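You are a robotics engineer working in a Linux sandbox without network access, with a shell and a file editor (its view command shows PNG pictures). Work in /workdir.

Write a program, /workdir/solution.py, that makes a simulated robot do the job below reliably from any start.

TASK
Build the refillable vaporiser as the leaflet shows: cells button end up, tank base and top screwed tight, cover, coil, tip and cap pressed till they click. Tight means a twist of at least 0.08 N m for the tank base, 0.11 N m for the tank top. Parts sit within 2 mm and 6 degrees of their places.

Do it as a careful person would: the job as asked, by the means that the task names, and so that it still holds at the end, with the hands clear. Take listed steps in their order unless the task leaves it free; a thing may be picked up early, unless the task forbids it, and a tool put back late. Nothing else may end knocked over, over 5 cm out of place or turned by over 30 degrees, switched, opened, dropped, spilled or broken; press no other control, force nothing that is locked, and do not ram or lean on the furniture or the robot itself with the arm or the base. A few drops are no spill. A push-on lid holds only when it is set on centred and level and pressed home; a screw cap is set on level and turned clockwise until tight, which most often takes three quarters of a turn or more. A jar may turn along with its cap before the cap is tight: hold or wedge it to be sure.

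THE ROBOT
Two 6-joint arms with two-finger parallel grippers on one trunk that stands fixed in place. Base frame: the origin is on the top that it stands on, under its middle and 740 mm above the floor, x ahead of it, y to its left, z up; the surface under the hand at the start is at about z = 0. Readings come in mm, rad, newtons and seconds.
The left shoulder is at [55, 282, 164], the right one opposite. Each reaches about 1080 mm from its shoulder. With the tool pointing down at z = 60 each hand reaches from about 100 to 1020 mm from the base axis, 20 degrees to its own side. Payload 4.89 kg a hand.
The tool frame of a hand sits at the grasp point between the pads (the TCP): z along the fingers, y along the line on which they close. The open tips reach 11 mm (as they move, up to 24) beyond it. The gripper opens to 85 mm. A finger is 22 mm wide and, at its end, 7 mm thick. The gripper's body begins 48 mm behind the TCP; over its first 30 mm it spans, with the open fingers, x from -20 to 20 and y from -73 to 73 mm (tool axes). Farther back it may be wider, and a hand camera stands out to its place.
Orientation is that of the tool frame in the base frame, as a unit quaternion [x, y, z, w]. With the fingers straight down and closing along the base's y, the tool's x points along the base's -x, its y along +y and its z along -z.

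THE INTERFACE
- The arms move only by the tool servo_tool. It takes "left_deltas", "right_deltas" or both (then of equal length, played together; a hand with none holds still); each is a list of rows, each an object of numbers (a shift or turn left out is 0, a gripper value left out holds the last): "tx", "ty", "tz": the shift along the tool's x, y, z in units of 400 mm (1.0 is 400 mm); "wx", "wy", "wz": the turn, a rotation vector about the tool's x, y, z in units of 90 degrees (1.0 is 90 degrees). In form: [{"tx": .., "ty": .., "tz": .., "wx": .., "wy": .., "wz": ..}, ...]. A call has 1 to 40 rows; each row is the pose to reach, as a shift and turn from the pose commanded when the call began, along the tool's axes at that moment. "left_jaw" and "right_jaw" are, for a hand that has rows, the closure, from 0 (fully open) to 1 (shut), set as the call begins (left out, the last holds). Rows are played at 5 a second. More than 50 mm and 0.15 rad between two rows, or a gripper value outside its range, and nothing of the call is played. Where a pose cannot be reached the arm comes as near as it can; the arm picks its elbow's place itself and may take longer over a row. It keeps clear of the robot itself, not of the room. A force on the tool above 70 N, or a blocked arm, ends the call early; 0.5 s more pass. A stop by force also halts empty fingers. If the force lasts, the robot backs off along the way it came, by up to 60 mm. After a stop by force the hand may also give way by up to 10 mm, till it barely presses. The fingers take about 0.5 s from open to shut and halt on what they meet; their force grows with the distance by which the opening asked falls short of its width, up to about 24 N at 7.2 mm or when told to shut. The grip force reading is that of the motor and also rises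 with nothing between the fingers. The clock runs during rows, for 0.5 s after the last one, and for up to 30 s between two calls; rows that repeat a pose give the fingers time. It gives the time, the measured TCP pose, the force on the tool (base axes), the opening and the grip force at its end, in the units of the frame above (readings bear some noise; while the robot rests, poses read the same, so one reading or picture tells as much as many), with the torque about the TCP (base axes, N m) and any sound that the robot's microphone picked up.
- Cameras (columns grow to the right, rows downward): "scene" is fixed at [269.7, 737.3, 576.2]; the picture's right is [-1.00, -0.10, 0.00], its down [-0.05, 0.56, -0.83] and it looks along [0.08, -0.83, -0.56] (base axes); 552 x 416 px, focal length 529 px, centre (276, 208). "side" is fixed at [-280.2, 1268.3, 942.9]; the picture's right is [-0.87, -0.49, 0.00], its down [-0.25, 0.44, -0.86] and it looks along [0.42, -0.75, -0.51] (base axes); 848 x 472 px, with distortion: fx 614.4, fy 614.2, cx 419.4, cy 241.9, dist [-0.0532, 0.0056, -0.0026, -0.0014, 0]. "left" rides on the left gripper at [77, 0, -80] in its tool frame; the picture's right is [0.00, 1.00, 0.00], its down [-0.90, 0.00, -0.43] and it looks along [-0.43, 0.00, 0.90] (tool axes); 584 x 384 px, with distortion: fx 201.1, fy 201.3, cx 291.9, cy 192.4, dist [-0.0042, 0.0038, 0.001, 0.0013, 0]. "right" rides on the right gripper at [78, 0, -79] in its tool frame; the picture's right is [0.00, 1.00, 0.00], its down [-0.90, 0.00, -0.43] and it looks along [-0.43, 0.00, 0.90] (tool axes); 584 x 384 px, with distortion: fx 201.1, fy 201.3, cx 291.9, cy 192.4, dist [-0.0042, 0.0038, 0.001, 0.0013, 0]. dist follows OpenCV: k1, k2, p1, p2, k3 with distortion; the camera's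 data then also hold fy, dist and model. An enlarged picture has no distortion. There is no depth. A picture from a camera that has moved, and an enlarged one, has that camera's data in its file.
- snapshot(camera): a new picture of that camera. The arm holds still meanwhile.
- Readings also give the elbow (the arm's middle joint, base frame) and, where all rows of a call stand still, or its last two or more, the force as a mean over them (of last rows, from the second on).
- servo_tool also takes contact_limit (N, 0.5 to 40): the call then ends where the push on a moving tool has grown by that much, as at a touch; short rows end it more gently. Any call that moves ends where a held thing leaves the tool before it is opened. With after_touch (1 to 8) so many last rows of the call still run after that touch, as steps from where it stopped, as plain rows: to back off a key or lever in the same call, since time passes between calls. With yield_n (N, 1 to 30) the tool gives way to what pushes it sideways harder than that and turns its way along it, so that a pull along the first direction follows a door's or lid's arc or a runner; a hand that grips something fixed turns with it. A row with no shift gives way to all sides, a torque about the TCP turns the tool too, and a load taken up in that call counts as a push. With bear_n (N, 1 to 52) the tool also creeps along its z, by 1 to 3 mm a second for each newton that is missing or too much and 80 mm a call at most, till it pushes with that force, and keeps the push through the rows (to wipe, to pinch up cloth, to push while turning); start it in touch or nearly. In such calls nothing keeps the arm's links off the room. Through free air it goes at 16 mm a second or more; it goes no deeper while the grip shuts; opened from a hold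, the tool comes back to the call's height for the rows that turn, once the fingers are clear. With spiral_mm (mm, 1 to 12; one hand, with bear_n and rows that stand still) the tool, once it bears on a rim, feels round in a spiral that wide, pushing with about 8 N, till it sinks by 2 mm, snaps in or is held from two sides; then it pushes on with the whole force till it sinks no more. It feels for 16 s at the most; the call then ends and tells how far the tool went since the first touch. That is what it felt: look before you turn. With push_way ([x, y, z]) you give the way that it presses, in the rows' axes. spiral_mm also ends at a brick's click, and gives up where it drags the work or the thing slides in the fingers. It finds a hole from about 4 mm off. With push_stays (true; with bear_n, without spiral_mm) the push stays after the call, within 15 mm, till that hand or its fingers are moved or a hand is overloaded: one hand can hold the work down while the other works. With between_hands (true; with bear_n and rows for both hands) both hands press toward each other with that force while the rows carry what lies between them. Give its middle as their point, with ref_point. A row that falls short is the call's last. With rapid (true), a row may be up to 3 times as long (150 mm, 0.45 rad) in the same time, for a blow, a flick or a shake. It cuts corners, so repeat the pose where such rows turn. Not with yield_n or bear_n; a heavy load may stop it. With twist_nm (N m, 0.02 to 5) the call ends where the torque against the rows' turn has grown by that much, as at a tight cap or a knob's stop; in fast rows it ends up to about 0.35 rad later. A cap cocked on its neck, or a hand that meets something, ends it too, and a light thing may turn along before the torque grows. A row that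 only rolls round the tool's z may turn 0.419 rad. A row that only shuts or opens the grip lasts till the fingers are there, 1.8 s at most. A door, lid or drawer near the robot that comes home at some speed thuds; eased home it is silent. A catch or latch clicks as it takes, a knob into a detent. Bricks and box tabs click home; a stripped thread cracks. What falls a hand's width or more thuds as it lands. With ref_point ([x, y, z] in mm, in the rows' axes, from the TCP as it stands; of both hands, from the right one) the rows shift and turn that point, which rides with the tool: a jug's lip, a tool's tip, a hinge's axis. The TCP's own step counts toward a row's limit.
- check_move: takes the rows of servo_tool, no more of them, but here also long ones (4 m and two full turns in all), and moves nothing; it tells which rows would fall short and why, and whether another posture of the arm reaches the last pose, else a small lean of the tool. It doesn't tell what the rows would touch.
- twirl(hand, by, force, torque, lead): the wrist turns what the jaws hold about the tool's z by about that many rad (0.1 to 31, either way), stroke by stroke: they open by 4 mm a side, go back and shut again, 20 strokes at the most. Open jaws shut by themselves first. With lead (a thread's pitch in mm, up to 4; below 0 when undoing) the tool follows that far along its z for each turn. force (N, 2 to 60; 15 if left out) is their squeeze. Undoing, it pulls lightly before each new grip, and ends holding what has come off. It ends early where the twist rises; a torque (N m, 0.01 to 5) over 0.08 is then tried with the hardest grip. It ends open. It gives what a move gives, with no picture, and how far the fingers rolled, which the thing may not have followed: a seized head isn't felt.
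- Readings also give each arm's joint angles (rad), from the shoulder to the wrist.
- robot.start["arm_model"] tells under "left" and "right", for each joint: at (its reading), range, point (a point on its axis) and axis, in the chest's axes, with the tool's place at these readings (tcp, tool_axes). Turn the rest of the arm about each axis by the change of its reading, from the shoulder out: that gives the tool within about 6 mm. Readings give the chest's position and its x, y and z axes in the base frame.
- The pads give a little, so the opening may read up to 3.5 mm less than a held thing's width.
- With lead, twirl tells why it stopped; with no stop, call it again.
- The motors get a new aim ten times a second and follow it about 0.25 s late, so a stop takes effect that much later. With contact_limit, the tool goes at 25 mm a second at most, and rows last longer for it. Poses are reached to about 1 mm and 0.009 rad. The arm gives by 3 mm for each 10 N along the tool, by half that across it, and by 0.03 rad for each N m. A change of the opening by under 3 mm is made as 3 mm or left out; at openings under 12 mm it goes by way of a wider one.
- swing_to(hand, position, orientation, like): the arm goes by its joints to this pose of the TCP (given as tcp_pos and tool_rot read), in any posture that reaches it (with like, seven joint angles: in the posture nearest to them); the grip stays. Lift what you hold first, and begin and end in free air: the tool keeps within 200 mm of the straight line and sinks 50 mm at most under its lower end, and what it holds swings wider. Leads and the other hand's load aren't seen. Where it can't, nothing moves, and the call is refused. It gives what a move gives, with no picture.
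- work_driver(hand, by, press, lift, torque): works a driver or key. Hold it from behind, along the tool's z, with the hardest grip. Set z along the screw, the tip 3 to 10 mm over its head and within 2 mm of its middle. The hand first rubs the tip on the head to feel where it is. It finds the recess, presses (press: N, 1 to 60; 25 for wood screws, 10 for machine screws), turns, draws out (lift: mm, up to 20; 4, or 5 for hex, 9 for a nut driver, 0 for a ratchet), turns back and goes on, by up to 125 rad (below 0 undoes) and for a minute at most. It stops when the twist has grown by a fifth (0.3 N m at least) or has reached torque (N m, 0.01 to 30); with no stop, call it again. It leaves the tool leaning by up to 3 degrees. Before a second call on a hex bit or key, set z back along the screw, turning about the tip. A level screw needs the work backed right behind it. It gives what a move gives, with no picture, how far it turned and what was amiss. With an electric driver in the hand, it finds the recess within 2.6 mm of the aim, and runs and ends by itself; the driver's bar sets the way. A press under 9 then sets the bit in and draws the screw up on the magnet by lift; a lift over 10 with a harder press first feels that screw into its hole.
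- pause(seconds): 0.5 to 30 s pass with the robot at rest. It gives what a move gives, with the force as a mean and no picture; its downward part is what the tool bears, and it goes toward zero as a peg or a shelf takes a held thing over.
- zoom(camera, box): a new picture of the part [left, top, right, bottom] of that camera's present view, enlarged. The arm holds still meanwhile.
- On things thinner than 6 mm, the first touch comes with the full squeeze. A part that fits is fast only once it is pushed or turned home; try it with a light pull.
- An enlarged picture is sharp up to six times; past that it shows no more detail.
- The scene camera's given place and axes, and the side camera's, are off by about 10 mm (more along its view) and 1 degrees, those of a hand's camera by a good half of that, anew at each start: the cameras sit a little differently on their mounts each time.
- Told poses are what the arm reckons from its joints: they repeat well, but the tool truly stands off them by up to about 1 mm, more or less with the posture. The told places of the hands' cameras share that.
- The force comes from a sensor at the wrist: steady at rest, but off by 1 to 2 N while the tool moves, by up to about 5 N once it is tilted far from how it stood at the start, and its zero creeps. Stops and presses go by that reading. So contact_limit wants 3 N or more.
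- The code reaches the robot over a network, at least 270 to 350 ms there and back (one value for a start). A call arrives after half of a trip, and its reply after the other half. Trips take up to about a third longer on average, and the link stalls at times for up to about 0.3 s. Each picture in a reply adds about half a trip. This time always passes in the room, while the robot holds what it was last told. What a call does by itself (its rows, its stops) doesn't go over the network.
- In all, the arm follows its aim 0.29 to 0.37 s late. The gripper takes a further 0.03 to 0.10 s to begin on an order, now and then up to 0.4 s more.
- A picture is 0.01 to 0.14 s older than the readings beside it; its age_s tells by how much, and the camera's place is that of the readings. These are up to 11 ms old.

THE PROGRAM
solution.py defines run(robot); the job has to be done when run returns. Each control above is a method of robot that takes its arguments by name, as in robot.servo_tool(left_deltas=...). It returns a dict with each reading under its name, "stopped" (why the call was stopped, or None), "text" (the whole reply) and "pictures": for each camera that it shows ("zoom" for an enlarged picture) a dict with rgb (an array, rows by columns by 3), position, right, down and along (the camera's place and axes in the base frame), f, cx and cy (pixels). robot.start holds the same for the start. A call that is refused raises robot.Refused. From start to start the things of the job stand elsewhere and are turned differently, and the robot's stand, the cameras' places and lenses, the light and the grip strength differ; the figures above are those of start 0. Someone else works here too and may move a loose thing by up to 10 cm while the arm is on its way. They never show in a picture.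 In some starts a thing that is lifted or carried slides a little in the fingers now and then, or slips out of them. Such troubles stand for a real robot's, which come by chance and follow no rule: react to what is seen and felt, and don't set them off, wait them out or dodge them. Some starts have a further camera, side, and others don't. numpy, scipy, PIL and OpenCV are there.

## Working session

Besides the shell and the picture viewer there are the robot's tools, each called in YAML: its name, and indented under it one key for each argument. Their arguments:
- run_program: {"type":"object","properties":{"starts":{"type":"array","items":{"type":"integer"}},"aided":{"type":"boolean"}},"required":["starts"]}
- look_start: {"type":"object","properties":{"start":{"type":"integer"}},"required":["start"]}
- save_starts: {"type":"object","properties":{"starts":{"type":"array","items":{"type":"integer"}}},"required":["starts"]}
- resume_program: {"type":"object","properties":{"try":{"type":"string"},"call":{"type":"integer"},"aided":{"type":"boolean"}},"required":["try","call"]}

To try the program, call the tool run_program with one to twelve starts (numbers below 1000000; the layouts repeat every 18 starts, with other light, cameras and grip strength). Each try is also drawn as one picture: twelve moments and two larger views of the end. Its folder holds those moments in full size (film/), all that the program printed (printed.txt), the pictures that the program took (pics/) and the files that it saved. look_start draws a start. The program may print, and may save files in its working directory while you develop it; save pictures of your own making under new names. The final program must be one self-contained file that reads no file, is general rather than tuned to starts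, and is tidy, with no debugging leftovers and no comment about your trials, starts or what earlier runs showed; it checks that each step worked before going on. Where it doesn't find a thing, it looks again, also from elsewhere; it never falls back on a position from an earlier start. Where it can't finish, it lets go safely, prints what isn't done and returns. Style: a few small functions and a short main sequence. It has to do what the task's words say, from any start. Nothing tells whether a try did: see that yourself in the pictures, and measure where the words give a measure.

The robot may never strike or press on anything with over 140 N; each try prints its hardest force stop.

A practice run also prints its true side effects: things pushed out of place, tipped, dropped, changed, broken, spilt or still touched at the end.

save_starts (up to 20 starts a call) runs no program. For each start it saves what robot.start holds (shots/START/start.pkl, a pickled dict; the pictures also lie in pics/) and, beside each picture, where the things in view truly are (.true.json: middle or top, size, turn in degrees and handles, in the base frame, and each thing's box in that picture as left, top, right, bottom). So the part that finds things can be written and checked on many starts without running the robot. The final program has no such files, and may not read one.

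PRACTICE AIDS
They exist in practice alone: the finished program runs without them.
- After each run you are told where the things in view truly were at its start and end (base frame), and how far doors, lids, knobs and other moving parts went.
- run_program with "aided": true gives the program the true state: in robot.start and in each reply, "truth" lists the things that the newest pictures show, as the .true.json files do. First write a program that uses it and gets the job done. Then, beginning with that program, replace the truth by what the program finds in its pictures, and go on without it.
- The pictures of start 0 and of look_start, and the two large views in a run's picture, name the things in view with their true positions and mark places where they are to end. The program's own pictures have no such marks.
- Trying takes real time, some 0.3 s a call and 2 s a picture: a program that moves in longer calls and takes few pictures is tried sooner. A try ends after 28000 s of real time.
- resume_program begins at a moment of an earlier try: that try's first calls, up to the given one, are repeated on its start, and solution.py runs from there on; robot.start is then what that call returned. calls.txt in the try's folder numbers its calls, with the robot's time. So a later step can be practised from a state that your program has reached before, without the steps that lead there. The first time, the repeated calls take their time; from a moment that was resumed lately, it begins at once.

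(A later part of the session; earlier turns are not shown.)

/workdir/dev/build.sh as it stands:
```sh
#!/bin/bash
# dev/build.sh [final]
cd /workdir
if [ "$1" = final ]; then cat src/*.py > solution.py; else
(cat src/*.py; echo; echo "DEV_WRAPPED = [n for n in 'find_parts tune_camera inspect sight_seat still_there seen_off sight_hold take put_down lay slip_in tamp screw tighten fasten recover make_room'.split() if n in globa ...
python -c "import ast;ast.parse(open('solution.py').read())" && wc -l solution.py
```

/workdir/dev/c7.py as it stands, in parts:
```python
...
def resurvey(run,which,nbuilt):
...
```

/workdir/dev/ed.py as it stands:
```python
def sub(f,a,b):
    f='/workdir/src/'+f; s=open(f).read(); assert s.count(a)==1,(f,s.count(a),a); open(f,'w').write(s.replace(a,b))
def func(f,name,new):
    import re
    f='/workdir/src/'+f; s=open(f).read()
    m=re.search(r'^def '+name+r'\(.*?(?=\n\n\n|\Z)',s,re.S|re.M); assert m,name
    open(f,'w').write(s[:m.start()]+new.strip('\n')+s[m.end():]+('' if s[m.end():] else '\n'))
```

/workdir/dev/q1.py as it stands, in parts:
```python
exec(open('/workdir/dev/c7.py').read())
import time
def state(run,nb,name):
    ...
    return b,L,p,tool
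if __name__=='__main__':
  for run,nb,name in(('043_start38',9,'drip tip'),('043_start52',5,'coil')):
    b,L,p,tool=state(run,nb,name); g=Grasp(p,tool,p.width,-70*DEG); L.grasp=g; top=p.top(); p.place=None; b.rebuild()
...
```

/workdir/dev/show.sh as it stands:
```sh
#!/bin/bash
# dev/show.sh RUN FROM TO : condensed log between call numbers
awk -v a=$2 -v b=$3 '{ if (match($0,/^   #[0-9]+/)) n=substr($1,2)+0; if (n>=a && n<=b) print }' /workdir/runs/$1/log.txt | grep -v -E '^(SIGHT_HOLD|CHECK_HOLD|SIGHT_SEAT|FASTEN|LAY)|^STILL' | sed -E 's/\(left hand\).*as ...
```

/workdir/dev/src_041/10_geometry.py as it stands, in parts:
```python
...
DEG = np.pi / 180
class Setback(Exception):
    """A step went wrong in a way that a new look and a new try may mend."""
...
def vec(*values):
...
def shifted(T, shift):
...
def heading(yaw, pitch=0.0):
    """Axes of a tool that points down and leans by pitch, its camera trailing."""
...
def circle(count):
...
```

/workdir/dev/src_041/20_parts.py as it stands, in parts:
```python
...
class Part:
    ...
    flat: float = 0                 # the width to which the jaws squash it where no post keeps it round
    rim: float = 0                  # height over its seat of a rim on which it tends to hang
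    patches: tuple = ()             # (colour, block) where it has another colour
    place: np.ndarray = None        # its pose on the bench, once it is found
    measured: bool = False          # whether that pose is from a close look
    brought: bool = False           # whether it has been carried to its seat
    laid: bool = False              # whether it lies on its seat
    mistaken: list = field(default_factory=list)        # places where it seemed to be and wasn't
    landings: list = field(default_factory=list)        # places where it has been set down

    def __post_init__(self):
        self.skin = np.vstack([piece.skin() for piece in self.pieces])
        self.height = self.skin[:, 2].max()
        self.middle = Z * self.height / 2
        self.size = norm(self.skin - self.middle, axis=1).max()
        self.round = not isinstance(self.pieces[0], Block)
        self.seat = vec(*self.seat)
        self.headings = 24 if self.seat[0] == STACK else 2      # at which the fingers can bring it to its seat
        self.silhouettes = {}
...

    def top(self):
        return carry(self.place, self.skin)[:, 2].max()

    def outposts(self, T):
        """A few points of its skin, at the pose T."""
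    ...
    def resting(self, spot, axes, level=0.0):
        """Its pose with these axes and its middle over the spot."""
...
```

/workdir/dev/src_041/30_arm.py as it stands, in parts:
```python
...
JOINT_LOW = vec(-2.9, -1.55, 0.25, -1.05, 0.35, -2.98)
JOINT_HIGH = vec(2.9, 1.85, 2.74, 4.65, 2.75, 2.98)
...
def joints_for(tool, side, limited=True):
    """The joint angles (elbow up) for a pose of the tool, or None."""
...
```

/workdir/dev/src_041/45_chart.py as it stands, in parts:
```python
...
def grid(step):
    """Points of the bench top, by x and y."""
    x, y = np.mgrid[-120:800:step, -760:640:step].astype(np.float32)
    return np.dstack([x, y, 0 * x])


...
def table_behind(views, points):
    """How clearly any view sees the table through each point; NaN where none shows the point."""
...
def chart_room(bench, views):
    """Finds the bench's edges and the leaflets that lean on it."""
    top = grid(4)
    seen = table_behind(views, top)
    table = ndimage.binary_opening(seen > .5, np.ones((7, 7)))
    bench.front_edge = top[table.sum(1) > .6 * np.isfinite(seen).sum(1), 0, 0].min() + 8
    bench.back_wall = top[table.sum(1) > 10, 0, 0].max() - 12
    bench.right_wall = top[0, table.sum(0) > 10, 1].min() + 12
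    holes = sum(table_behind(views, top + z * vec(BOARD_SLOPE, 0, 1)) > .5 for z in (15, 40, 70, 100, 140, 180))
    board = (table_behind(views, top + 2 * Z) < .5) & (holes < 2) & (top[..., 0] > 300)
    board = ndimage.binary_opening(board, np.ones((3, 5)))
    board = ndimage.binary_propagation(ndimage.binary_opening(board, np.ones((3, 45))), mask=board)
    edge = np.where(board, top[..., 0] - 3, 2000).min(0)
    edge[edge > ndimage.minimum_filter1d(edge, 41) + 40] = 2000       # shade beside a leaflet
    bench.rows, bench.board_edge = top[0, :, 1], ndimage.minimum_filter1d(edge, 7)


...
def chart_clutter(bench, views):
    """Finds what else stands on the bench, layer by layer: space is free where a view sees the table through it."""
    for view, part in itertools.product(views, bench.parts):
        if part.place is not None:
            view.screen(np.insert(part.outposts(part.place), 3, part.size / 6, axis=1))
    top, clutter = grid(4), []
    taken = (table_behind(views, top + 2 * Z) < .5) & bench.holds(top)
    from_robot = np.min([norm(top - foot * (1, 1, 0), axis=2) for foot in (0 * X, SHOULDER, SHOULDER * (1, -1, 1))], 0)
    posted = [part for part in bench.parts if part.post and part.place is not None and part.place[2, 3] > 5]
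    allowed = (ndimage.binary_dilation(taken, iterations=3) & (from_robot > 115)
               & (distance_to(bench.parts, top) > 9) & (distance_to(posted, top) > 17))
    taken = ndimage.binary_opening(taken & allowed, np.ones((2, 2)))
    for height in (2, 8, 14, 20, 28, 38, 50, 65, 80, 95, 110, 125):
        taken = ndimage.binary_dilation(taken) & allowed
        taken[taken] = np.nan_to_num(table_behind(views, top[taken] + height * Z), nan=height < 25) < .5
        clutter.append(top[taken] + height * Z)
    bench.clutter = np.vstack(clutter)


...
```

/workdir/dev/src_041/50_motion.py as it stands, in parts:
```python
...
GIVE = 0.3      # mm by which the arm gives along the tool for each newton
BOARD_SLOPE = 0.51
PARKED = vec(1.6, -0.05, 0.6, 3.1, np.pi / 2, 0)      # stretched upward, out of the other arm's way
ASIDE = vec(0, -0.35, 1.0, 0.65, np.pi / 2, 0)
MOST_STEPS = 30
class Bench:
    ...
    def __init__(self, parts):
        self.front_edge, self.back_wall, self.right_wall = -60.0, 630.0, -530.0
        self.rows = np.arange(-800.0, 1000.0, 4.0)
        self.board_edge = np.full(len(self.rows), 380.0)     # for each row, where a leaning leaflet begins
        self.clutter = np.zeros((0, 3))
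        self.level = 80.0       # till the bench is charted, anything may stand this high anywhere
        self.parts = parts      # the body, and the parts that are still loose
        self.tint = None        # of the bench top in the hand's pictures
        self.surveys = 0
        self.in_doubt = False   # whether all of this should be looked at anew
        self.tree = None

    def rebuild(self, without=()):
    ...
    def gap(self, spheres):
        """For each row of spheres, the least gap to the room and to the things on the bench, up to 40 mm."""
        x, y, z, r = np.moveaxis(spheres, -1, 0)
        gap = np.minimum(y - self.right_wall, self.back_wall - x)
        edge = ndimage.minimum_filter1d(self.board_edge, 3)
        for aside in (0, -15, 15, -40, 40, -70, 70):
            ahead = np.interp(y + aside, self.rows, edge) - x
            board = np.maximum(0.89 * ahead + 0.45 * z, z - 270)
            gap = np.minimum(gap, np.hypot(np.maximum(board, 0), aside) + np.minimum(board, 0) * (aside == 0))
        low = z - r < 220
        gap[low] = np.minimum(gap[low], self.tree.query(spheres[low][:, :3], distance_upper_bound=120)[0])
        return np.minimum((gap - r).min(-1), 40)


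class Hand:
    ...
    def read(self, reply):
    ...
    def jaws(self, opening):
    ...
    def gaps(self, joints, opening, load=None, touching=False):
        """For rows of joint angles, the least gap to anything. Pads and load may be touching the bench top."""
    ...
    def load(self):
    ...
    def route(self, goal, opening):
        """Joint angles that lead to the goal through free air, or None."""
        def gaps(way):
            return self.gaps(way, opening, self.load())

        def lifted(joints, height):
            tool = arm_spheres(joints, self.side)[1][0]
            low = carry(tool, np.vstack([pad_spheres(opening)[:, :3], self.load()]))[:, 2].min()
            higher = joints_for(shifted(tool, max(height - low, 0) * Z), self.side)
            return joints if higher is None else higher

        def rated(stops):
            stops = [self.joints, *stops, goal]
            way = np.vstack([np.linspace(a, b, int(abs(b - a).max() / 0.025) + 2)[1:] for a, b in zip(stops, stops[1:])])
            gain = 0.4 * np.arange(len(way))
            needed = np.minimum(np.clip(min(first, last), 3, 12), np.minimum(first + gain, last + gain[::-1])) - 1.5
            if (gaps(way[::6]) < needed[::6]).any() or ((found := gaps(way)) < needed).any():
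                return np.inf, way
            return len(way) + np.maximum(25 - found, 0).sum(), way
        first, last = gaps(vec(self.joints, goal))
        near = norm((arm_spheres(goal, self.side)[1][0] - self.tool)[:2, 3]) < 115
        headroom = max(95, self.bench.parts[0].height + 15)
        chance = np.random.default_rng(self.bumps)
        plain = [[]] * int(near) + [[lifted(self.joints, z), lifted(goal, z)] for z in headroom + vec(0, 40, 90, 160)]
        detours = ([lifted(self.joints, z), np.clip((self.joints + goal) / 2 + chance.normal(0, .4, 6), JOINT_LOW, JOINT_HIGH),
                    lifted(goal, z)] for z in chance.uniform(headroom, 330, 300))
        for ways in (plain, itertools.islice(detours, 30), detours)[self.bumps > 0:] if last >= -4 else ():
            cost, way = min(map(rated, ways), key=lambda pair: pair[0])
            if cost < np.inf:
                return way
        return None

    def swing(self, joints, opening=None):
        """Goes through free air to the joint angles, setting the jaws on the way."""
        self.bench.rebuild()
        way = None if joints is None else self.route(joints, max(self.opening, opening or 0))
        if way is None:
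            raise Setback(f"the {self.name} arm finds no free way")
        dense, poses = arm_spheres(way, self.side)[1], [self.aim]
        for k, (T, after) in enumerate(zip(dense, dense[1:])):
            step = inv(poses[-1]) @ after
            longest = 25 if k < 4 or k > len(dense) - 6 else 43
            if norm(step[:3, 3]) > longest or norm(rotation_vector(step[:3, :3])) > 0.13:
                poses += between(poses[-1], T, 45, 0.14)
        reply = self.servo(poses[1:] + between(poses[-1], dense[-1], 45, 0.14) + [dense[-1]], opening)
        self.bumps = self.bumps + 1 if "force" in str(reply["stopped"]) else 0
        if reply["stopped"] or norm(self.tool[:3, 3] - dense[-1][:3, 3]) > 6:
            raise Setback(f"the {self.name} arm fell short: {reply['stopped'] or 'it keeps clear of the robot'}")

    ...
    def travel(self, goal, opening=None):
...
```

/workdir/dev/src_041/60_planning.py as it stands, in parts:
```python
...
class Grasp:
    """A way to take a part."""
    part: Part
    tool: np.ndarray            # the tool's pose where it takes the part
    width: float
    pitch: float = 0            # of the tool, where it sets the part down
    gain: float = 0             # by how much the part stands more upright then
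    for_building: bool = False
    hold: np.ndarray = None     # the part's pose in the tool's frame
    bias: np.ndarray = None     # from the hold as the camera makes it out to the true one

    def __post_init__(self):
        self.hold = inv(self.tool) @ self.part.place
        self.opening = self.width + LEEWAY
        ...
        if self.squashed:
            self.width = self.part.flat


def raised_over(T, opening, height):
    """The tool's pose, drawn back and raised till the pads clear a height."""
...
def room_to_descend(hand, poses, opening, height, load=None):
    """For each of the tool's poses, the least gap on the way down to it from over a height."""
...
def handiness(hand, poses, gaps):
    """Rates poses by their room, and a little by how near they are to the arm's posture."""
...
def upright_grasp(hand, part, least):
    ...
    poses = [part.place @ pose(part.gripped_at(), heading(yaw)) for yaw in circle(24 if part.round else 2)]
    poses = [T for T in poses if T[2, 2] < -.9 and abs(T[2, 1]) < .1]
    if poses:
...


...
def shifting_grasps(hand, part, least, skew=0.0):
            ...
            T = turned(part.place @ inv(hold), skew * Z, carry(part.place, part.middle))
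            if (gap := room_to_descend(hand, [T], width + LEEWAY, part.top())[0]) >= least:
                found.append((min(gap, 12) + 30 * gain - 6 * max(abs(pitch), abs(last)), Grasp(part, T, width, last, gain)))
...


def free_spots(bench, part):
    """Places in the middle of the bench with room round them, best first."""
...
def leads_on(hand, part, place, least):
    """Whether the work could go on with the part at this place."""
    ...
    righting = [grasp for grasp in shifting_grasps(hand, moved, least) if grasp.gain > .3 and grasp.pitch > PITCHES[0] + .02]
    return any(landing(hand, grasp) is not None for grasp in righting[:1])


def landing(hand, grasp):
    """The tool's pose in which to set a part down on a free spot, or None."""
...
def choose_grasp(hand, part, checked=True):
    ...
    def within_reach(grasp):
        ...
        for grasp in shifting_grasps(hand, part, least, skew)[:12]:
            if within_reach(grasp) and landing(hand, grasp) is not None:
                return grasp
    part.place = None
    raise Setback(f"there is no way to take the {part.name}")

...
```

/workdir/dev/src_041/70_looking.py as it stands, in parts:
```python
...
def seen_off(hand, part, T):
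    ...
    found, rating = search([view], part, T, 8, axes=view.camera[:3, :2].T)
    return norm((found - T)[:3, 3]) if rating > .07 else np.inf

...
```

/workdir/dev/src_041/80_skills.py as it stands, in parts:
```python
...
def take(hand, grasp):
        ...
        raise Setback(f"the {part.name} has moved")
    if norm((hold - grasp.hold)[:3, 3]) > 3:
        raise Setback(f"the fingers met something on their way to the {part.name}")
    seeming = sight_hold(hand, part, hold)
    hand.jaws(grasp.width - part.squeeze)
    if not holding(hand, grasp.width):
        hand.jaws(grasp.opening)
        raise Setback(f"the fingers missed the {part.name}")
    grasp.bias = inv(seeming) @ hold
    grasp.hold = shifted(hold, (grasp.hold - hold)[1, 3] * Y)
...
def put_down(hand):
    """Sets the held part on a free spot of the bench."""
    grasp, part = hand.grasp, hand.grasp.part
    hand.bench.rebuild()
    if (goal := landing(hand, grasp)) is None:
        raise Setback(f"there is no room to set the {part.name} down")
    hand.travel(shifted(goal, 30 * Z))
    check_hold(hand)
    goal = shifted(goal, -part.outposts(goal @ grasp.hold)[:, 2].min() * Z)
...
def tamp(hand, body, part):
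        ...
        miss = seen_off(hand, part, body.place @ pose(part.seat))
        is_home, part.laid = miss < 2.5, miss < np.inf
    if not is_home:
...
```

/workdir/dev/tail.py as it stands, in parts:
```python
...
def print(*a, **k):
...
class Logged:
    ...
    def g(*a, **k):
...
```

```bash
cd /workdir
cat > dev/q3.py <<'EOF'
exec(open('/workdir/dev/q1.py').read().split("if __name__")[0].replace("exec(open('/workdir/dev/c7.py').read())","exec(open('/workdir/dev/c7.py').read().split('if __name__')[0])"))
b,L,p,tool=state('043_start38',9,'drip tip'); g=Grasp(p,tool,p.width,-70*DEG); L.grasp=g; top=p.top(); p.place=None; b.rebuild()
L.tool=L.aim=raised_over(tool,g.opening,top); L.joints=joints_for(L.tool,1); L.opening=p.width
print(L.joints)
T=landing(L,g); print(T); j=joints_for(shifted(T,30*Z),1); print(j, L.gaps(j[None],L.opening,L.load()))
for h in (0,30,60,100,140,180): 
    j=joints_for(shifted(T,h*Z),1,False); print(h,j,joints_for(shifted(T,h*Z),1) is not None,L.gaps(j[None],L.opening,L.load()))
t=time.time(); print(L.route(joints_for(shifted(T,30*Z),1),L.opening) is not None,time.time()-t)
EOF
python dev/q3.py; head -30 dev/c5.py; grep -l "scene{k}" dev/*.py
```

```text
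[ 0.14  0.06  2.36  2.26  1.25 -2.02]
[[  0.     1.     0.   219.96]
 [  0.34  -0.     0.94 -79.65]
 [  0.94  -0.    -0.34  19.7 ]
 [  0.     0.     0.     1.  ]]
[ 1.17  0.96  1.09  0.86  1.94 -0.14] [28.95]
0 [ 1.17  1.    1.1   0.91  1.94 -0.14] True [3.]
30 [ 1.17  0.96  1.09  0.86  1.94 -0.14] True [28.95]
60 [ 1.17  0.93  1.08  0.81  1.94 -0.14] True [30.31]
100 [ 1.17  0.88  1.05  0.74  1.94 -0.14] True [30.31]
140 [ 1.17  0.85  1.    0.66  1.94 -0.14] True [30.31]
180 [ 1.17  0.82  0.95  0.58  1.94 -0.14] True [30.31]
True 0.3563234806060791
# cache identified scenes
exec(open('/workdir/dev/lib.py').read())
ORDER=['body','first cell','second cell','seal ring','air ring','dust cap','coil','drip tip','cover','tank top','tank base','tube']
for k in map(int,sys.argv[1:]):
    b,L,R,V,T=dataset(k); S=V['survey']; kit={p.name:p for p in make_kit()}; b.parts=list(kit.values())
    L.mount=np.load(f'/workdir/dev/mount{k}.npy')[0]
    b.tint=table_tint(S); chart_room(b,S)
    for n in ORDER:
        p=kit[n]; p.place,r=identify(S,p,likely_spots(b,S,p)[:16],8+p.size/2)
    chart_clutter(b,S+V['cal3'])
    pickle.dump(dict(places={n:p.place for n,p in kit.items()},bench={a:getattr(b,a) for a in('front_edge','back_wall','right_wall','rows','board_edge','clutter')},mount=L.mount),open(f'/workdir/dev/scene{k}.pkl','wb'))
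dev/c5.py
dev/c6.py
dev/lib.py
```

```bash
cd /workdir; dev/show.sh 043_start43 283 312 | grep -v "jaw=85\|identify\|fit k" | head -50; echo ....; dev/show.sh 043_start51 462 476 | grep -v "jaw=85\|identify\|fit k" | head -30
```

```text
 #284 check_move every row is in reach
 grasp building=False pitch 20>-70 w 12.0 at [313.6 -58. 26.5] yaw -7
TAKE
 #285 t587 l4 jaw=24 p 299.9 -56.3 52 F 0 0.3 -0.6 w 24.0 0.0 
 #287 t590 l6 contact=5 p 313.5 -58.1 26.2 F -0.1 0.2 -0.1 w 24.0 0.1 
 #290 t592 l2 jaw=3 p 313.4 -58 26.6 F -0.2 0.9 1.4 w 11.5 40.1 
 #291 t594 l4 p 300.3 -56.7 51.7 F 0.2 0.6 -0.6 Tz -0.06 w 11.5 39.8 
PUT_DOWN
PRINT Setback: the left arm finds no free way
RECOVER body
 #292 t607 l4 p 300.4 -56.6 91.3 F 0.6 0.4 -1.1 Tz -0.06 w 11.5 40.4 
PUT_DOWN
 #293 t616 l22 p 352.3 -59.2 49.8 F 1.4 -0.1 -6.2 Tz 0.17 w 11.5 39.7 
 slide 0.7
 #295 t619 l7 contact=4 p 352.4 -58.7 26.6 F 2 -0.4 -5.8 Tz 0.26 w 11.5 39.6 
 #296 t622 l14 contact=3 p 352.7 -58.7 21.5 F 1.5 -0.2 -5.1 Tz 0.17 w 11.5 40.2 stopped in row 8 changed by as much as was asked
 #297 t623 l2 jaw=24 p 352.6 -58.5 21.4 F 1.8 -0.5 -6.1 Tz 0.24 w 23.6 0.0 
 #298 t626 l7 p 337.7 -93.1 59.2 F 1.9 -0.2 -6.2 Tz 0.23 w 23.6 0.1 
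PRINT Setback: the left arm finds no free way
RECOVER body
 #299 t632 l4 p 337 -93 99.1 F 1.7 -0.7 -6.2 Tz 0.22 w 23.6 0.0 
FIND_PARTS
....
 #462 check_move every row is in reach
 grasp building=False pitch 35>-55 w 15.0 at [219.2 127.4 25.7] yaw 68
TAKE
 #463 t967 l8 jaw=27 p 211.2 106.2 54.5 F 0.1 0.1 -0.2 w 27.6 0.0 
 #465 t970 l8 contact=5 p 219.4 127.1 25.5 F 0.5 -0.7 0.3 w 27.1 0.1 
 #468 t973 l2 jaw=6 p 219.3 126.9 25.9 F -0.4 -0.2 0.8 w 14.9 32.3 
 #469 t975 l5 p 210.6 106.3 54.1 F 0.3 0.6 -1.1 Tz -0.05 w 14.9 31.8 
PUT_DOWN
PRINT Setback: the left arm finds no free way
RECOVER body
 #470 t985 l4 p 210.5 106.2 94.2 F 1.2 -0.5 -1.1 Tz 0.07 w 14.9 32.2 
PUT_DOWN
 #471 t991 l24 p 192.5 133.2 52.7 F 0.2 0.5 -1.5 w 14.9 32.2 
 slide 0.5
 #473 t994 l7 contact=4 p 192.3 133.2 29.9 F 0.1 0.9 -1.2 Tz 0.05 w 14.9 31.9 
 #474 t997 l15 contact=3 p 192.5 133.1 23.2 F -0.1 0.8 -0.9 Tz 0.07 w 14.9 32.2 stopped in row 10 changed by as much as was asked
 #475 t998 l2 jaw=27 p 192.5 133.1 23.2 F -0.1 1 -1.4 Tz 0.08 w 26.9 0.1 
 #476 t1001 l6 p 216 155.8 57.8 F 0 0.7 -2.2 Tz 0.05 w 26.9 0.1 
```

```bash
cd /workdir; cp -r src dev/src_043; python - <<'EOF'
import sys; sys.path.insert(0,'dev')
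from ed import *
# route
sub('50_motion.py','''        def lifted(joints, height):
''','''        def lifted(joints, height, aside=(0, 0)):
''')
sub('50_motion.py','''shifted(tool, max(height - low, 0) * Z), self.side)''','''shifted(tool, vec(*aside, max(height - low, 0))), self.side)''')
sub('50_motion.py','''        def rated(stops):
''','''        def detour():
            height, middle = chance.uniform(headroom, 330), (self.joints + goal) / 2 + chance.normal(0, .4, 6)
            up, down = (lifted(end, height, chance.normal(0, 25, 2)) for end in (self.joints, goal))
            return [up, np.clip(middle, JOINT_LOW, JOINT_HIGH), down]

        def rated(stops, margin):
''')
sub('50_motion.py','''np.clip(min(first, last), 3, 12)''','''np.clip(min(first, last), 3, margin)''')
sub('50_motion.py','''        detours = ([lifted(self.joints, z), np.clip((self.joints + goal) / 2 + chance.normal(0, .4, 6), JOINT_LOW, JOINT_HIGH),
                    lifted(goal, z)] for z in chance.uniform(headroom, 330, 300))
        for ways in (plain, itertools.islice(detours, 30), detours)[self.bumps > 0:] if last >= -4 else ():
            cost, way = min(map(rated, ways), key=lambda pair: pair[0])
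''','''        for count, margin in ((0, 12), (40, 12), (0, 6), (150, 6))[self.bumps > 0:] if last >= -4 else ():
            ways = [detour() for _ in range(count)] or plain
            cost, way = min((rated(stops, margin) for stops in ways), key=lambda pair: pair[0])
''')
sub('50_motion.py','''        def gaps(way):
            return self.gaps(way, opening, self.load())
''','''        def gaps(way):
            return self.gaps(way, opening, self.load())
''')
# tall things
sub('50_motion.py','''BOARD_SLOPE = 0.51
''','''BOARD_SLOPE = 0.51
CHART_END, TALLEST = 636, 190       # beyond this y, anything may stand this high
''')
sub('50_motion.py','''        gap = np.minimum(y - self.right_wall, self.back_wall - x)
''','''        gap = np.min([y - self.right_wall, self.back_wall - x, np.maximum(CHART_END - y, z - TALLEST)], 0)
''')
sub('50_motion.py','''low = z - r < 220''','''low = z - r < TALLEST + 40''')
sub('45_chart.py','''    for height in (2, 8, 14, 20, 28, 38, 50, 65, 80, 95, 110, 125):
        taken = ndimage.binary_dilation(taken) & allowed
        taken[taken] = np.nan_to_num(table_behind(views, top[taken] + height * Z), nan=height < 25) < .5
''','''    for height in (2, 8, 14, 20, 28, 38, *range(50, TALLEST, 15)):
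        if height < 135:        # what gets this high may end in a pin that is too thin to be seen
            taken = ndimage.binary_dilation(taken) & allowed
            taken[taken] = np.nan_to_num(table_behind(views, top[taken] + height * Z), nan=height < 25) < .5
''')
sub('45_chart.py','''-760:640:step''','''-760:CHART_END:step''')
# landings
func('60_planning.py','landing','''
def landings(hand, grasp):
    """Poses of the tool in which to set a part down on a free spot, best first."""
    part, hold = grasp.part, grasp.hold
    for least, spot in itertools.product((10, 4), free_spots(hand.bench, part)):
        poses = [part.resting(spot, heading(yaw, grasp.pitch) @ hold[:3, :3]) @ inv(hold) for yaw in circle(16)]
        gaps = room_to_descend(hand, poses, grasp.opening, 2 * part.size, part.outposts(hold))
        for k in np.argsort(-handiness(hand, poses, gaps)):
            if gaps[k] >= least and leads_on(hand, part, poses[k] @ hold, least):
                yield poses[k]


def plan_landing(hand, grasp):
    """Notes where a part could be set down from this grasp. Returns whether there is such a place."""
    grasp.landing = next(landings(hand, grasp), None)
    return grasp.landing is not None
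''')
sub('60_planning.py','''any(landing(hand, grasp) is not None for grasp in righting[:1])''','''any(plan_landing(hand, grasp) for grasp in righting[:1])''')
sub('60_planning.py','''within_reach(grasp) and landing(hand, grasp) is not None:''','''within_reach(grasp) and plan_landing(hand, grasp):''')
sub('60_planning.py','''    bias: np.ndarray = None     # from the hold as the camera makes it out to the true one
''','''    bias: np.ndarray = None     # from the hold as the camera makes it out to the true one
    landing: np.ndarray = None  # the tool's pose where it is planned to set the part down
''')
# balked grasps
sub('20_parts.py','''    landings: list = field(default_factory=list)        # places where it has been set down
''','''    landings: list = field(default_factory=list)        # places where it has been set down
    balked: list = field(default_factory=list)          # poses of the tool in which taking it led to nothing
''')
sub('20_parts.py','''    def top(self):
''','''    def untried(self, tool):
        return all(norm((tool - T)[:3, 3]) > 10 or norm((tool - T)[:3, :3]) > .3 for T in self.balked)

    def top(self):
''')
sub('60_planning.py','''if T[2, 2] < -.9 and abs(T[2, 1]) < .1]''','''if T[2, 2] < -.9 and abs(T[2, 1]) < .1 and part.untried(T)]''')
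sub('60_planning.py','''part.top())[0]) >= least:''','''part.top())[0]) >= least and part.untried(T):''')
sub('60_planning.py','''    part.place = None
    raise Setback(f"there is no way to take''','''    part.place, part.balked = None, []
    raise Setback(f"there is no way to take''')
sub('80_skills.py','''    if norm((hold - grasp.hold)[:3, 3]) > 3:
''','''    if norm((hold - grasp.hold)[:3, 3]) > 3:
        part.balked.append(grasp.tool)
''')
sub('80_skills.py','''        hand.jaws(grasp.opening)
        raise Setback(f"the fingers missed''','''        hand.jaws(grasp.opening)
        part.balked.append(grasp.tool)
        raise Setback(f"the fingers missed''')
sub('80_skills.py','''    """Sets the held part on a free spot of the bench."""
    grasp, part = hand.grasp, hand.grasp.part
    hand.bench.rebuild()
    if (goal := landing(hand, grasp)) is None:
        raise Setback(f"there is no room to set the {part.name} down")
    hand.travel(shifted(goal, 30 * Z))
''','''    """Sets the held part on a free spot of the bench, or else back where it was."""
    grasp, part = hand.grasp, hand.grasp.part
    hand.bench.rebuild()
    for goal in itertools.chain(itertools.islice(landings(hand, grasp), 0, 9, 2), [grasp.landing]):
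        if goal is not None and hand.route(joints_for(shifted(goal, 30 * Z), hand.side), hand.opening) is not None:
            break
    else:
        goal = grasp.tool
        part.balked.append(goal)
    hand.travel(shifted(goal, 30 * Z))
''')
sub('50_motion.py','''        first, last = gaps(vec(self.joints, goal))
''','''        if goal is None:
            return None
        first, last = gaps(vec(self.joints, goal))
''')
sub('50_motion.py','''        way = None if joints is None else self.route(joints, max(self.opening, opening or 0))
        if way is None:
''','''        if (way := self.route(joints, max(self.opening, opening or 0))) is None:
''')
sub('70_looking.py','rating > .07 else','rating > .1 else')
sub('80_skills.py','miss < 2.5, miss','miss < 4.5, miss')
EOF
cat dev/c6.py | head -20; sed -i 's/T=landing(L,g)/T=g.landing/' dev/p2.py; sed -i 's/T=landing(L,g)/T=next(landings(L,g))/' dev/q3.py
```

```text
# re-chart clutter with cached places, draw
exec(open('/workdir/dev/lib.py').read())
ims=[]
for k in map(int,sys.argv[1:]):
    b,L,R,V,T=dataset(k); S=V['survey']; d=pickle.load(open(f'/workdir/dev/scene{k}.pkl','rb')); b.parts=make_kit(); L.mount=d['mount']
    for p in b.parts: p.place=d['places'][p.name]
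    b.tint=table_tint(S); chart_room(b,S); chart_clutter(b,S+V['cal3'])
    d['bench']={a:getattr(b,a) for a in d['bench']}; pickle.dump(d,open(f'/workdir/dev/scene{k}.pkl','wb'))
    im=np.full((400,620,3),255,np.uint8); P=lambda x,y:(int((600-y)/2),int((720-x)/2))
    for x,y,z in b.clutter: cv2.circle(im,P(x,y),1,cv2.applyColorMap(np.uint8([[z*2]]),cv2.COLORMAP_JET)[0,0].tolist(),-1)
    for y,x in zip(b.rows,b.board_edge): cv2.circle(im,P(min(x,900),y),1,(0,0,0),-1)
    cv2.rectangle(im,P(b.back_wall,640),P(b.front_edge,b.right_wall),(0,160,0),1)
    for t in T.get('leaflet',[]):
        c=vec(*t['centre']); Rz=turn(t['yaw']*DEG*Z); q=[P(*(c+Rz@vec(u*210,v*96.5,0))[:2]) for u,v in((1,1),(1,-1),(-1,-1),(-1,1))]; cv2.polylines(im,[np.array(q)],1,(0,0,255))
    for p in b.parts:
        for q in carry(p.place,p.skin): im[P(*q[:2])[::-1]]=(255,0,255)
    cv2.putText(im,str(k),(5,390),0,.6,(0,0,0)); ims.append(im)
cv2.imwrite(f'/workdir/pics/m{sys.argv[1]}.png',np.vstack([np.hstack(ims[i:i+3]) for i in range(0,len(ims),3)]))
```

```bash
cd /workdir; sed -i 's/cv2.applyColorMap(np.uint8(\[\[z\*2\]\])/cv2.applyColorMap(np.uint8([[z*1.35]])/' dev/c6.py; (python dev/c6.py 0 1 2 3 4 5 6 7 8 & python dev/c6.py 9 10 11 12 13 14 15 16 17; wait) 2>&1 | tail -5; (python dev/p2.py 0 1 2 3 4 5 6 7 8 > /tmp/p1.txt & python dev/p2.py 9 10 11 12 13 14 15 16 17 > /tmp/p2.txt; wait) 2>&1 | tail; cat /tmp/p1.txt /tmp/p2.txt
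```

```text
Still running in the background as job /tmp/bash_jobs.1000/8ca248b8a7e0 (pid 10682).
```

```bash
cat /tmp/p1.txt /tmp/p2.txt; ls -la /workdir/pics/m0.png /workdir/pics/m9.png; top -bn1 | head -12
```

```text
0 12 roll -1.4 4.2 | coil [220, -120] -55>35 | roll -1.4 4.2 | tip [200, 80] 35>-55
1 14 roll -1.5 4.2 | coil [220, 120] 20>-70 | roll -1.5 4.2 | tip [240, 71] -0>0 | tip [240, 60] -55>35
2 14 roll -1.6 4.0 | coil [220, -60] 35>-55 | top [220, -60] 35>35 | roll -1.6 4.0 | tip [220, -60] 20>-70
9 15 cell [443, 303] 20>20 | cell [420, 260] -55>35 | cover [200, 20] 20>20 | roll -1.5 4.1 | coil [200, 20] 35>-55 | roll -1.5 4.1 | tip [296, 70] -0>0 | tip [300, 60] 35>-55
10 13 body [460, -200] -0>0 | roll -0.1 2.0 | coil [315, 72] -0>0 | coil [320, 60] 35>-55 | roll -0.1 3.9 | tip [296, 70] 0>0 | tip [300, 60] -55>35
11 16 base [340, -35] 35>-55 | base [340, -20] -55>35 | roll -1.7 4.0 | coil [340, -7] -0>0 | coil [340, -20] 35>-55 | roll -1.7 4.0 | tip [320, -20] 20>-70
-rw-r--r-- 1 agent agent 139861 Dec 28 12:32 /workdir/pics/m0.png
-rw-r--r-- 1 agent agent 142220 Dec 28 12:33 /workdir/pics/m9.png
top - 12:33:54 up 12:11,  0 users,  load average: 1.92, 1.74, 1.33
Tasks: 86 total, 3 running, 83 sleep, 0 d-sleep, 0 stopped, 0 zombie
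%Cpu(s): 95.1 us,  4.9 sy,  0.0 ni,  0.0 id,  0.0 wa,  0.0 hi,  0.0 si,  0.0 st 
MiB Mem :   3984.7 total,   3104.2 free,    650.4 used,    493.6 buff/cache     
MiB Swap:      0.0 total,      0.0 free,      0.0 used.   3334.3 avail Mem 

  PID USER      PR  NI    VIRT    RES    SHR S  %CPU  %MEM     TIME+ COMMAND
10698 agent     20   0  641104 237336  53056 R  98.7   5.8   0:46.82 python3.13
10699 agent     20   0  555136 137344  52936 R  98.7   3.4   0:47.25 python3.13
    1 root      10 -10   67708  14728   9976 S   0.0   0.4   3:01.01 process_a+
    2 root      20   0       0      0      0 S   0.0   0.0   0:00.01 kthreadd
    3 root      20   0       0      0      0 S   0.0   0.0   0:00.00 pool_work+
```

View /workdir/pics/m9.png

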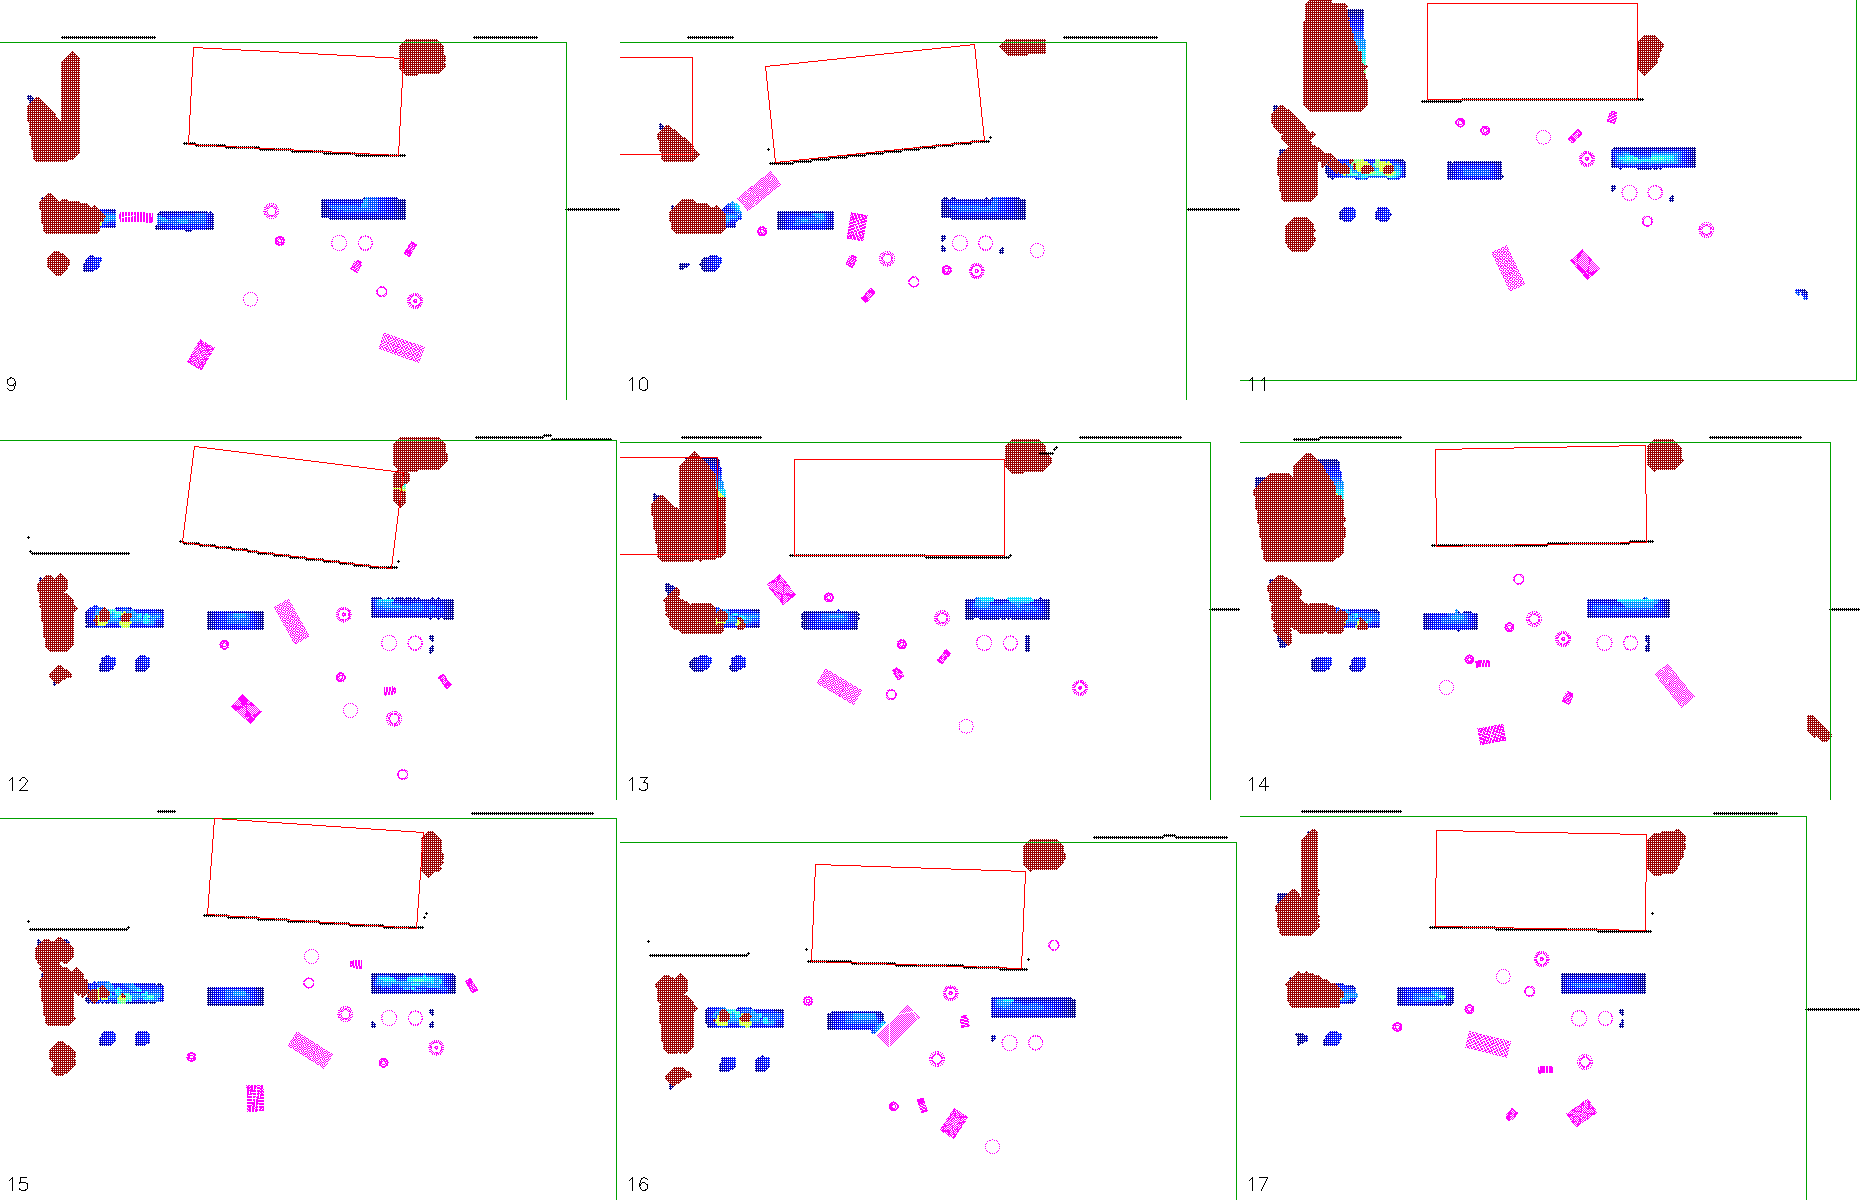

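```bash
cd /workdir; cat /tmp/p1.txt /tmp/p2.txt; python - <<'EOF'
import sys; sys.path.insert(0,'dev')
from ed import *
sub('50_motion.py','''CHART_END, TALLEST = 636, 190       # beyond this y, anything may stand this high
''','''TALLEST = 190   # that anything but a leaflet is taken to be
''')
sub('50_motion.py','''        self.rows = np.arange(-800.0, 1000.0, 4.0)
''','''        self.unseen = (150, 600)                             # x and y beyond which the bench is out of sight
        self.rows = np.arange(-800.0, 1000.0, 4.0)
''')
sub('50_motion.py','''        gap = np.min([y - self.right_wall, self.back_wall - x, np.maximum(CHART_END - y, z - TALLEST)], 0)
''','''        to_unseen = np.max([self.unseen[0] - x, self.unseen[1] - y, z - TALLEST], 0)
        gap = np.min([y - self.right_wall, self.back_wall - x, to_unseen], 0)
''')
sub('45_chart.py','''-760:CHART_END:step''','''-760:640:step''')
sub('45_chart.py','''    holes = sum(''','''    bench.unseen = 150, top[0, np.isfinite(seen[85:140]).mean(0) > .7, 1].max()
    holes = sum(''')
EOF
python - <<'EOF'
exec(open('/workdir/dev/c7.py').read().split('if __name__')[0])
for run,n in (('043_start53',6),('043_start45',1),('041_start48',5),('043_start38',1),('043_start52',1)):
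    for w in range(n):
        try: b,L,V,views=resurvey(run,w,0); print(run,w,b.unseen,len(b.clutter),b.clutter[b.clutter[:,2]>150][:,1].max())
        except Exception as e: print(run,w,e); break
EOF
```

```text
0 12 roll -1.4 4.2 | coil [220, -120] -55>35 | roll -1.4 4.2 | tip [200, 80] 35>-55
1 14 roll -1.5 4.2 | coil [220, 120] 20>-70 | roll -1.5 4.2 | tip [240, 71] -0>0 | tip [240, 60] -55>35
2 14 roll -1.6 4.0 | coil [220, -60] 35>-55 | top [220, -60] 35>35 | roll -1.6 4.0 | tip [220, -60] 20>-70
3 16 roll -1.5 4.1 | coil [274, 100] 0>0 | coil [260, 100] 35>-55 | roll -1.5 4.1 | tip [260, 100] 20>-70 | cap [260, 100] 20>20
4 16 cover [180, 80] -0>0 | roll -1.6 4.0 | coil [200, 100] 20>-70 | tube [200, 120] -20>-20 | roll -1.6 4.0 | tip [200, 100] 20>-70
5 13 roll -0.2 1.8 | coil [400, 180] 35>-55 | top [220, -20] 20>20 | roll 0.0 2.6 | tip [260, -20] 20>-70
6 13 body [480, -220] 35>35 | roll -1.5 4.2 | coil [200, 20] 20>-70 | roll -1.5 4.2 | tip [240, 20] -55>35
7 18 roll -1.5 4.2 | coil [314, -60] -55>-55 | coil [320, -80] 35>-55 | roll -1.5 4.2 | tip [300, -60] 20>-70 | cap [300, -80] -20>-20
8 15 roll -1.6 4.1 | coil [188, -25] 0>0 | coil [200, -20] 35>-55 | tube [200, -20] -40>-40 | roll -1.6 4.1 | tip [200, -20] 20>-70
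9 15 cell [443, 303] 20>20 | cell [420, 260] -55>35 | cover [200, 20] 20>20 | roll -1.5 4.1 | coil [200, 20] 35>-55 | roll -1.5 4.1 | tip [296, 70] -0>0 | tip [300, 60] 35>-55
10 13 body [460, -200] -0>0 | roll -0.1 2.0 | coil [315, 72] -0>0 | coil [320, 60] 35>-55 | roll -0.1 3.9 | tip [296, 70] 0>0 | tip [300, 60] -55>35
11 16 base [340, -35] 35>-55 | base [340, -20] -55>35 | roll -1.7 4.0 | coil [340, -7] -0>0 | coil [340, -20] 35>-55 | roll -1.7 4.0 | tip [320, -20] 20>-70
12 13 roll -1.6 4.1 | coil [400, 260] -55>35 | roll -1.6 4.1 | tip [160, -120] 20>-70 | cap [180, 120] -20>-20
13 22 base [400, 280] 20>20 | roll -1.5 4.2 | coil [180, -66] -0>0 | coil [180, -80] 35>-55 | tube [180, -80] 20>20 | roll -1.5 4.2 | tip [308, 28] 0>0 | tip [300, 20] 35>-55
14 16 body [420, 260] -0>0 | roll -0.6 4.3 | coil [180, 80] 35>-55 | tube [180, 80] -20>-20 | roll -1.2 4.0 | tip [249, 40] -0>0 | tip [260, 40] 35>-55
15 16 roll -1.6 4.0 | coil [140, -180] 20>-70 | roll -1.6 4.0 | tip [444, 210] 0>0 | tip [180, -200] 35>-55
16 21 body [420, 280] -0>0 | cover [180, 120] 20>20 | roll -0.3 2.0 | coil [168, 85] 20>20 | coil [180, 120] 35>-55 | tube [140, -140] -20>-20 | roll -0.7 4.5 | tip [280, -20] 35>-55 | cap [280, -20] 20>20
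17 13 roll -1.5 4.1 | coil [180, -200] 35>-55 | roll -1.5 4.1 | tip [220, -80] -70>20
043_start53 0 (150, np.float32(620.0)) 21691 636.0
043_start53 1 (150, np.float32(636.0)) 24817 636.0
043_start53 2 (150, np.float32(636.0)) 19713 636.0
043_start53 3 (150, np.float32(636.0)) 50246 636.0
043_start53 4 (150, np.float32(636.0)) 27763 636.0
043_start53 5 (150, np.float32(636.0)) 18376 636.0
043_start45 0 (150, np.float32(620.0)) 19998 636.0
041_start48 0 (150, np.float32(628.0)) 29447 636.0
041_start48 1 (150, np.float32(636.0)) 28648 636.0
041_start48 2 (150, np.float32(636.0)) 27589 636.0
041_start48 3 (150, np.float32(636.0)) 27460 636.0
041_start48 4 (150, np.float32(636.0)) 31002 636.0
043_start38 0 (150, np.float32(624.0)) 14999 636.0
043_start52 0 (150, np.float32(624.0)) 27762 636.0
```

```bash
cd /workdir; python - <<'EOF'
import sys; sys.path.insert(0,'dev')
from ed import *
sub('80_skills.py','''    if norm((hold - grasp.hold)[:3, 3]) > 3:
''','''    if norm((hold - grasp.hold)[:3, 3]) > (3 if grasp.for_building else 4.5):
''')
EOF
dev/build.sh final; python -m pyflakes solution.py 2>&1 | head; awk 'length>125{print FILENAME":"FNR": "length}' src/*.py | wc -l; awk 'length>120{print FILENAME":"FNR": "length}' src/*.py | wc -l; dev/build.sh
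```

```text
1723 solution.py
python3.13: No module named pyflakes
10
32
1813 solution.py
```

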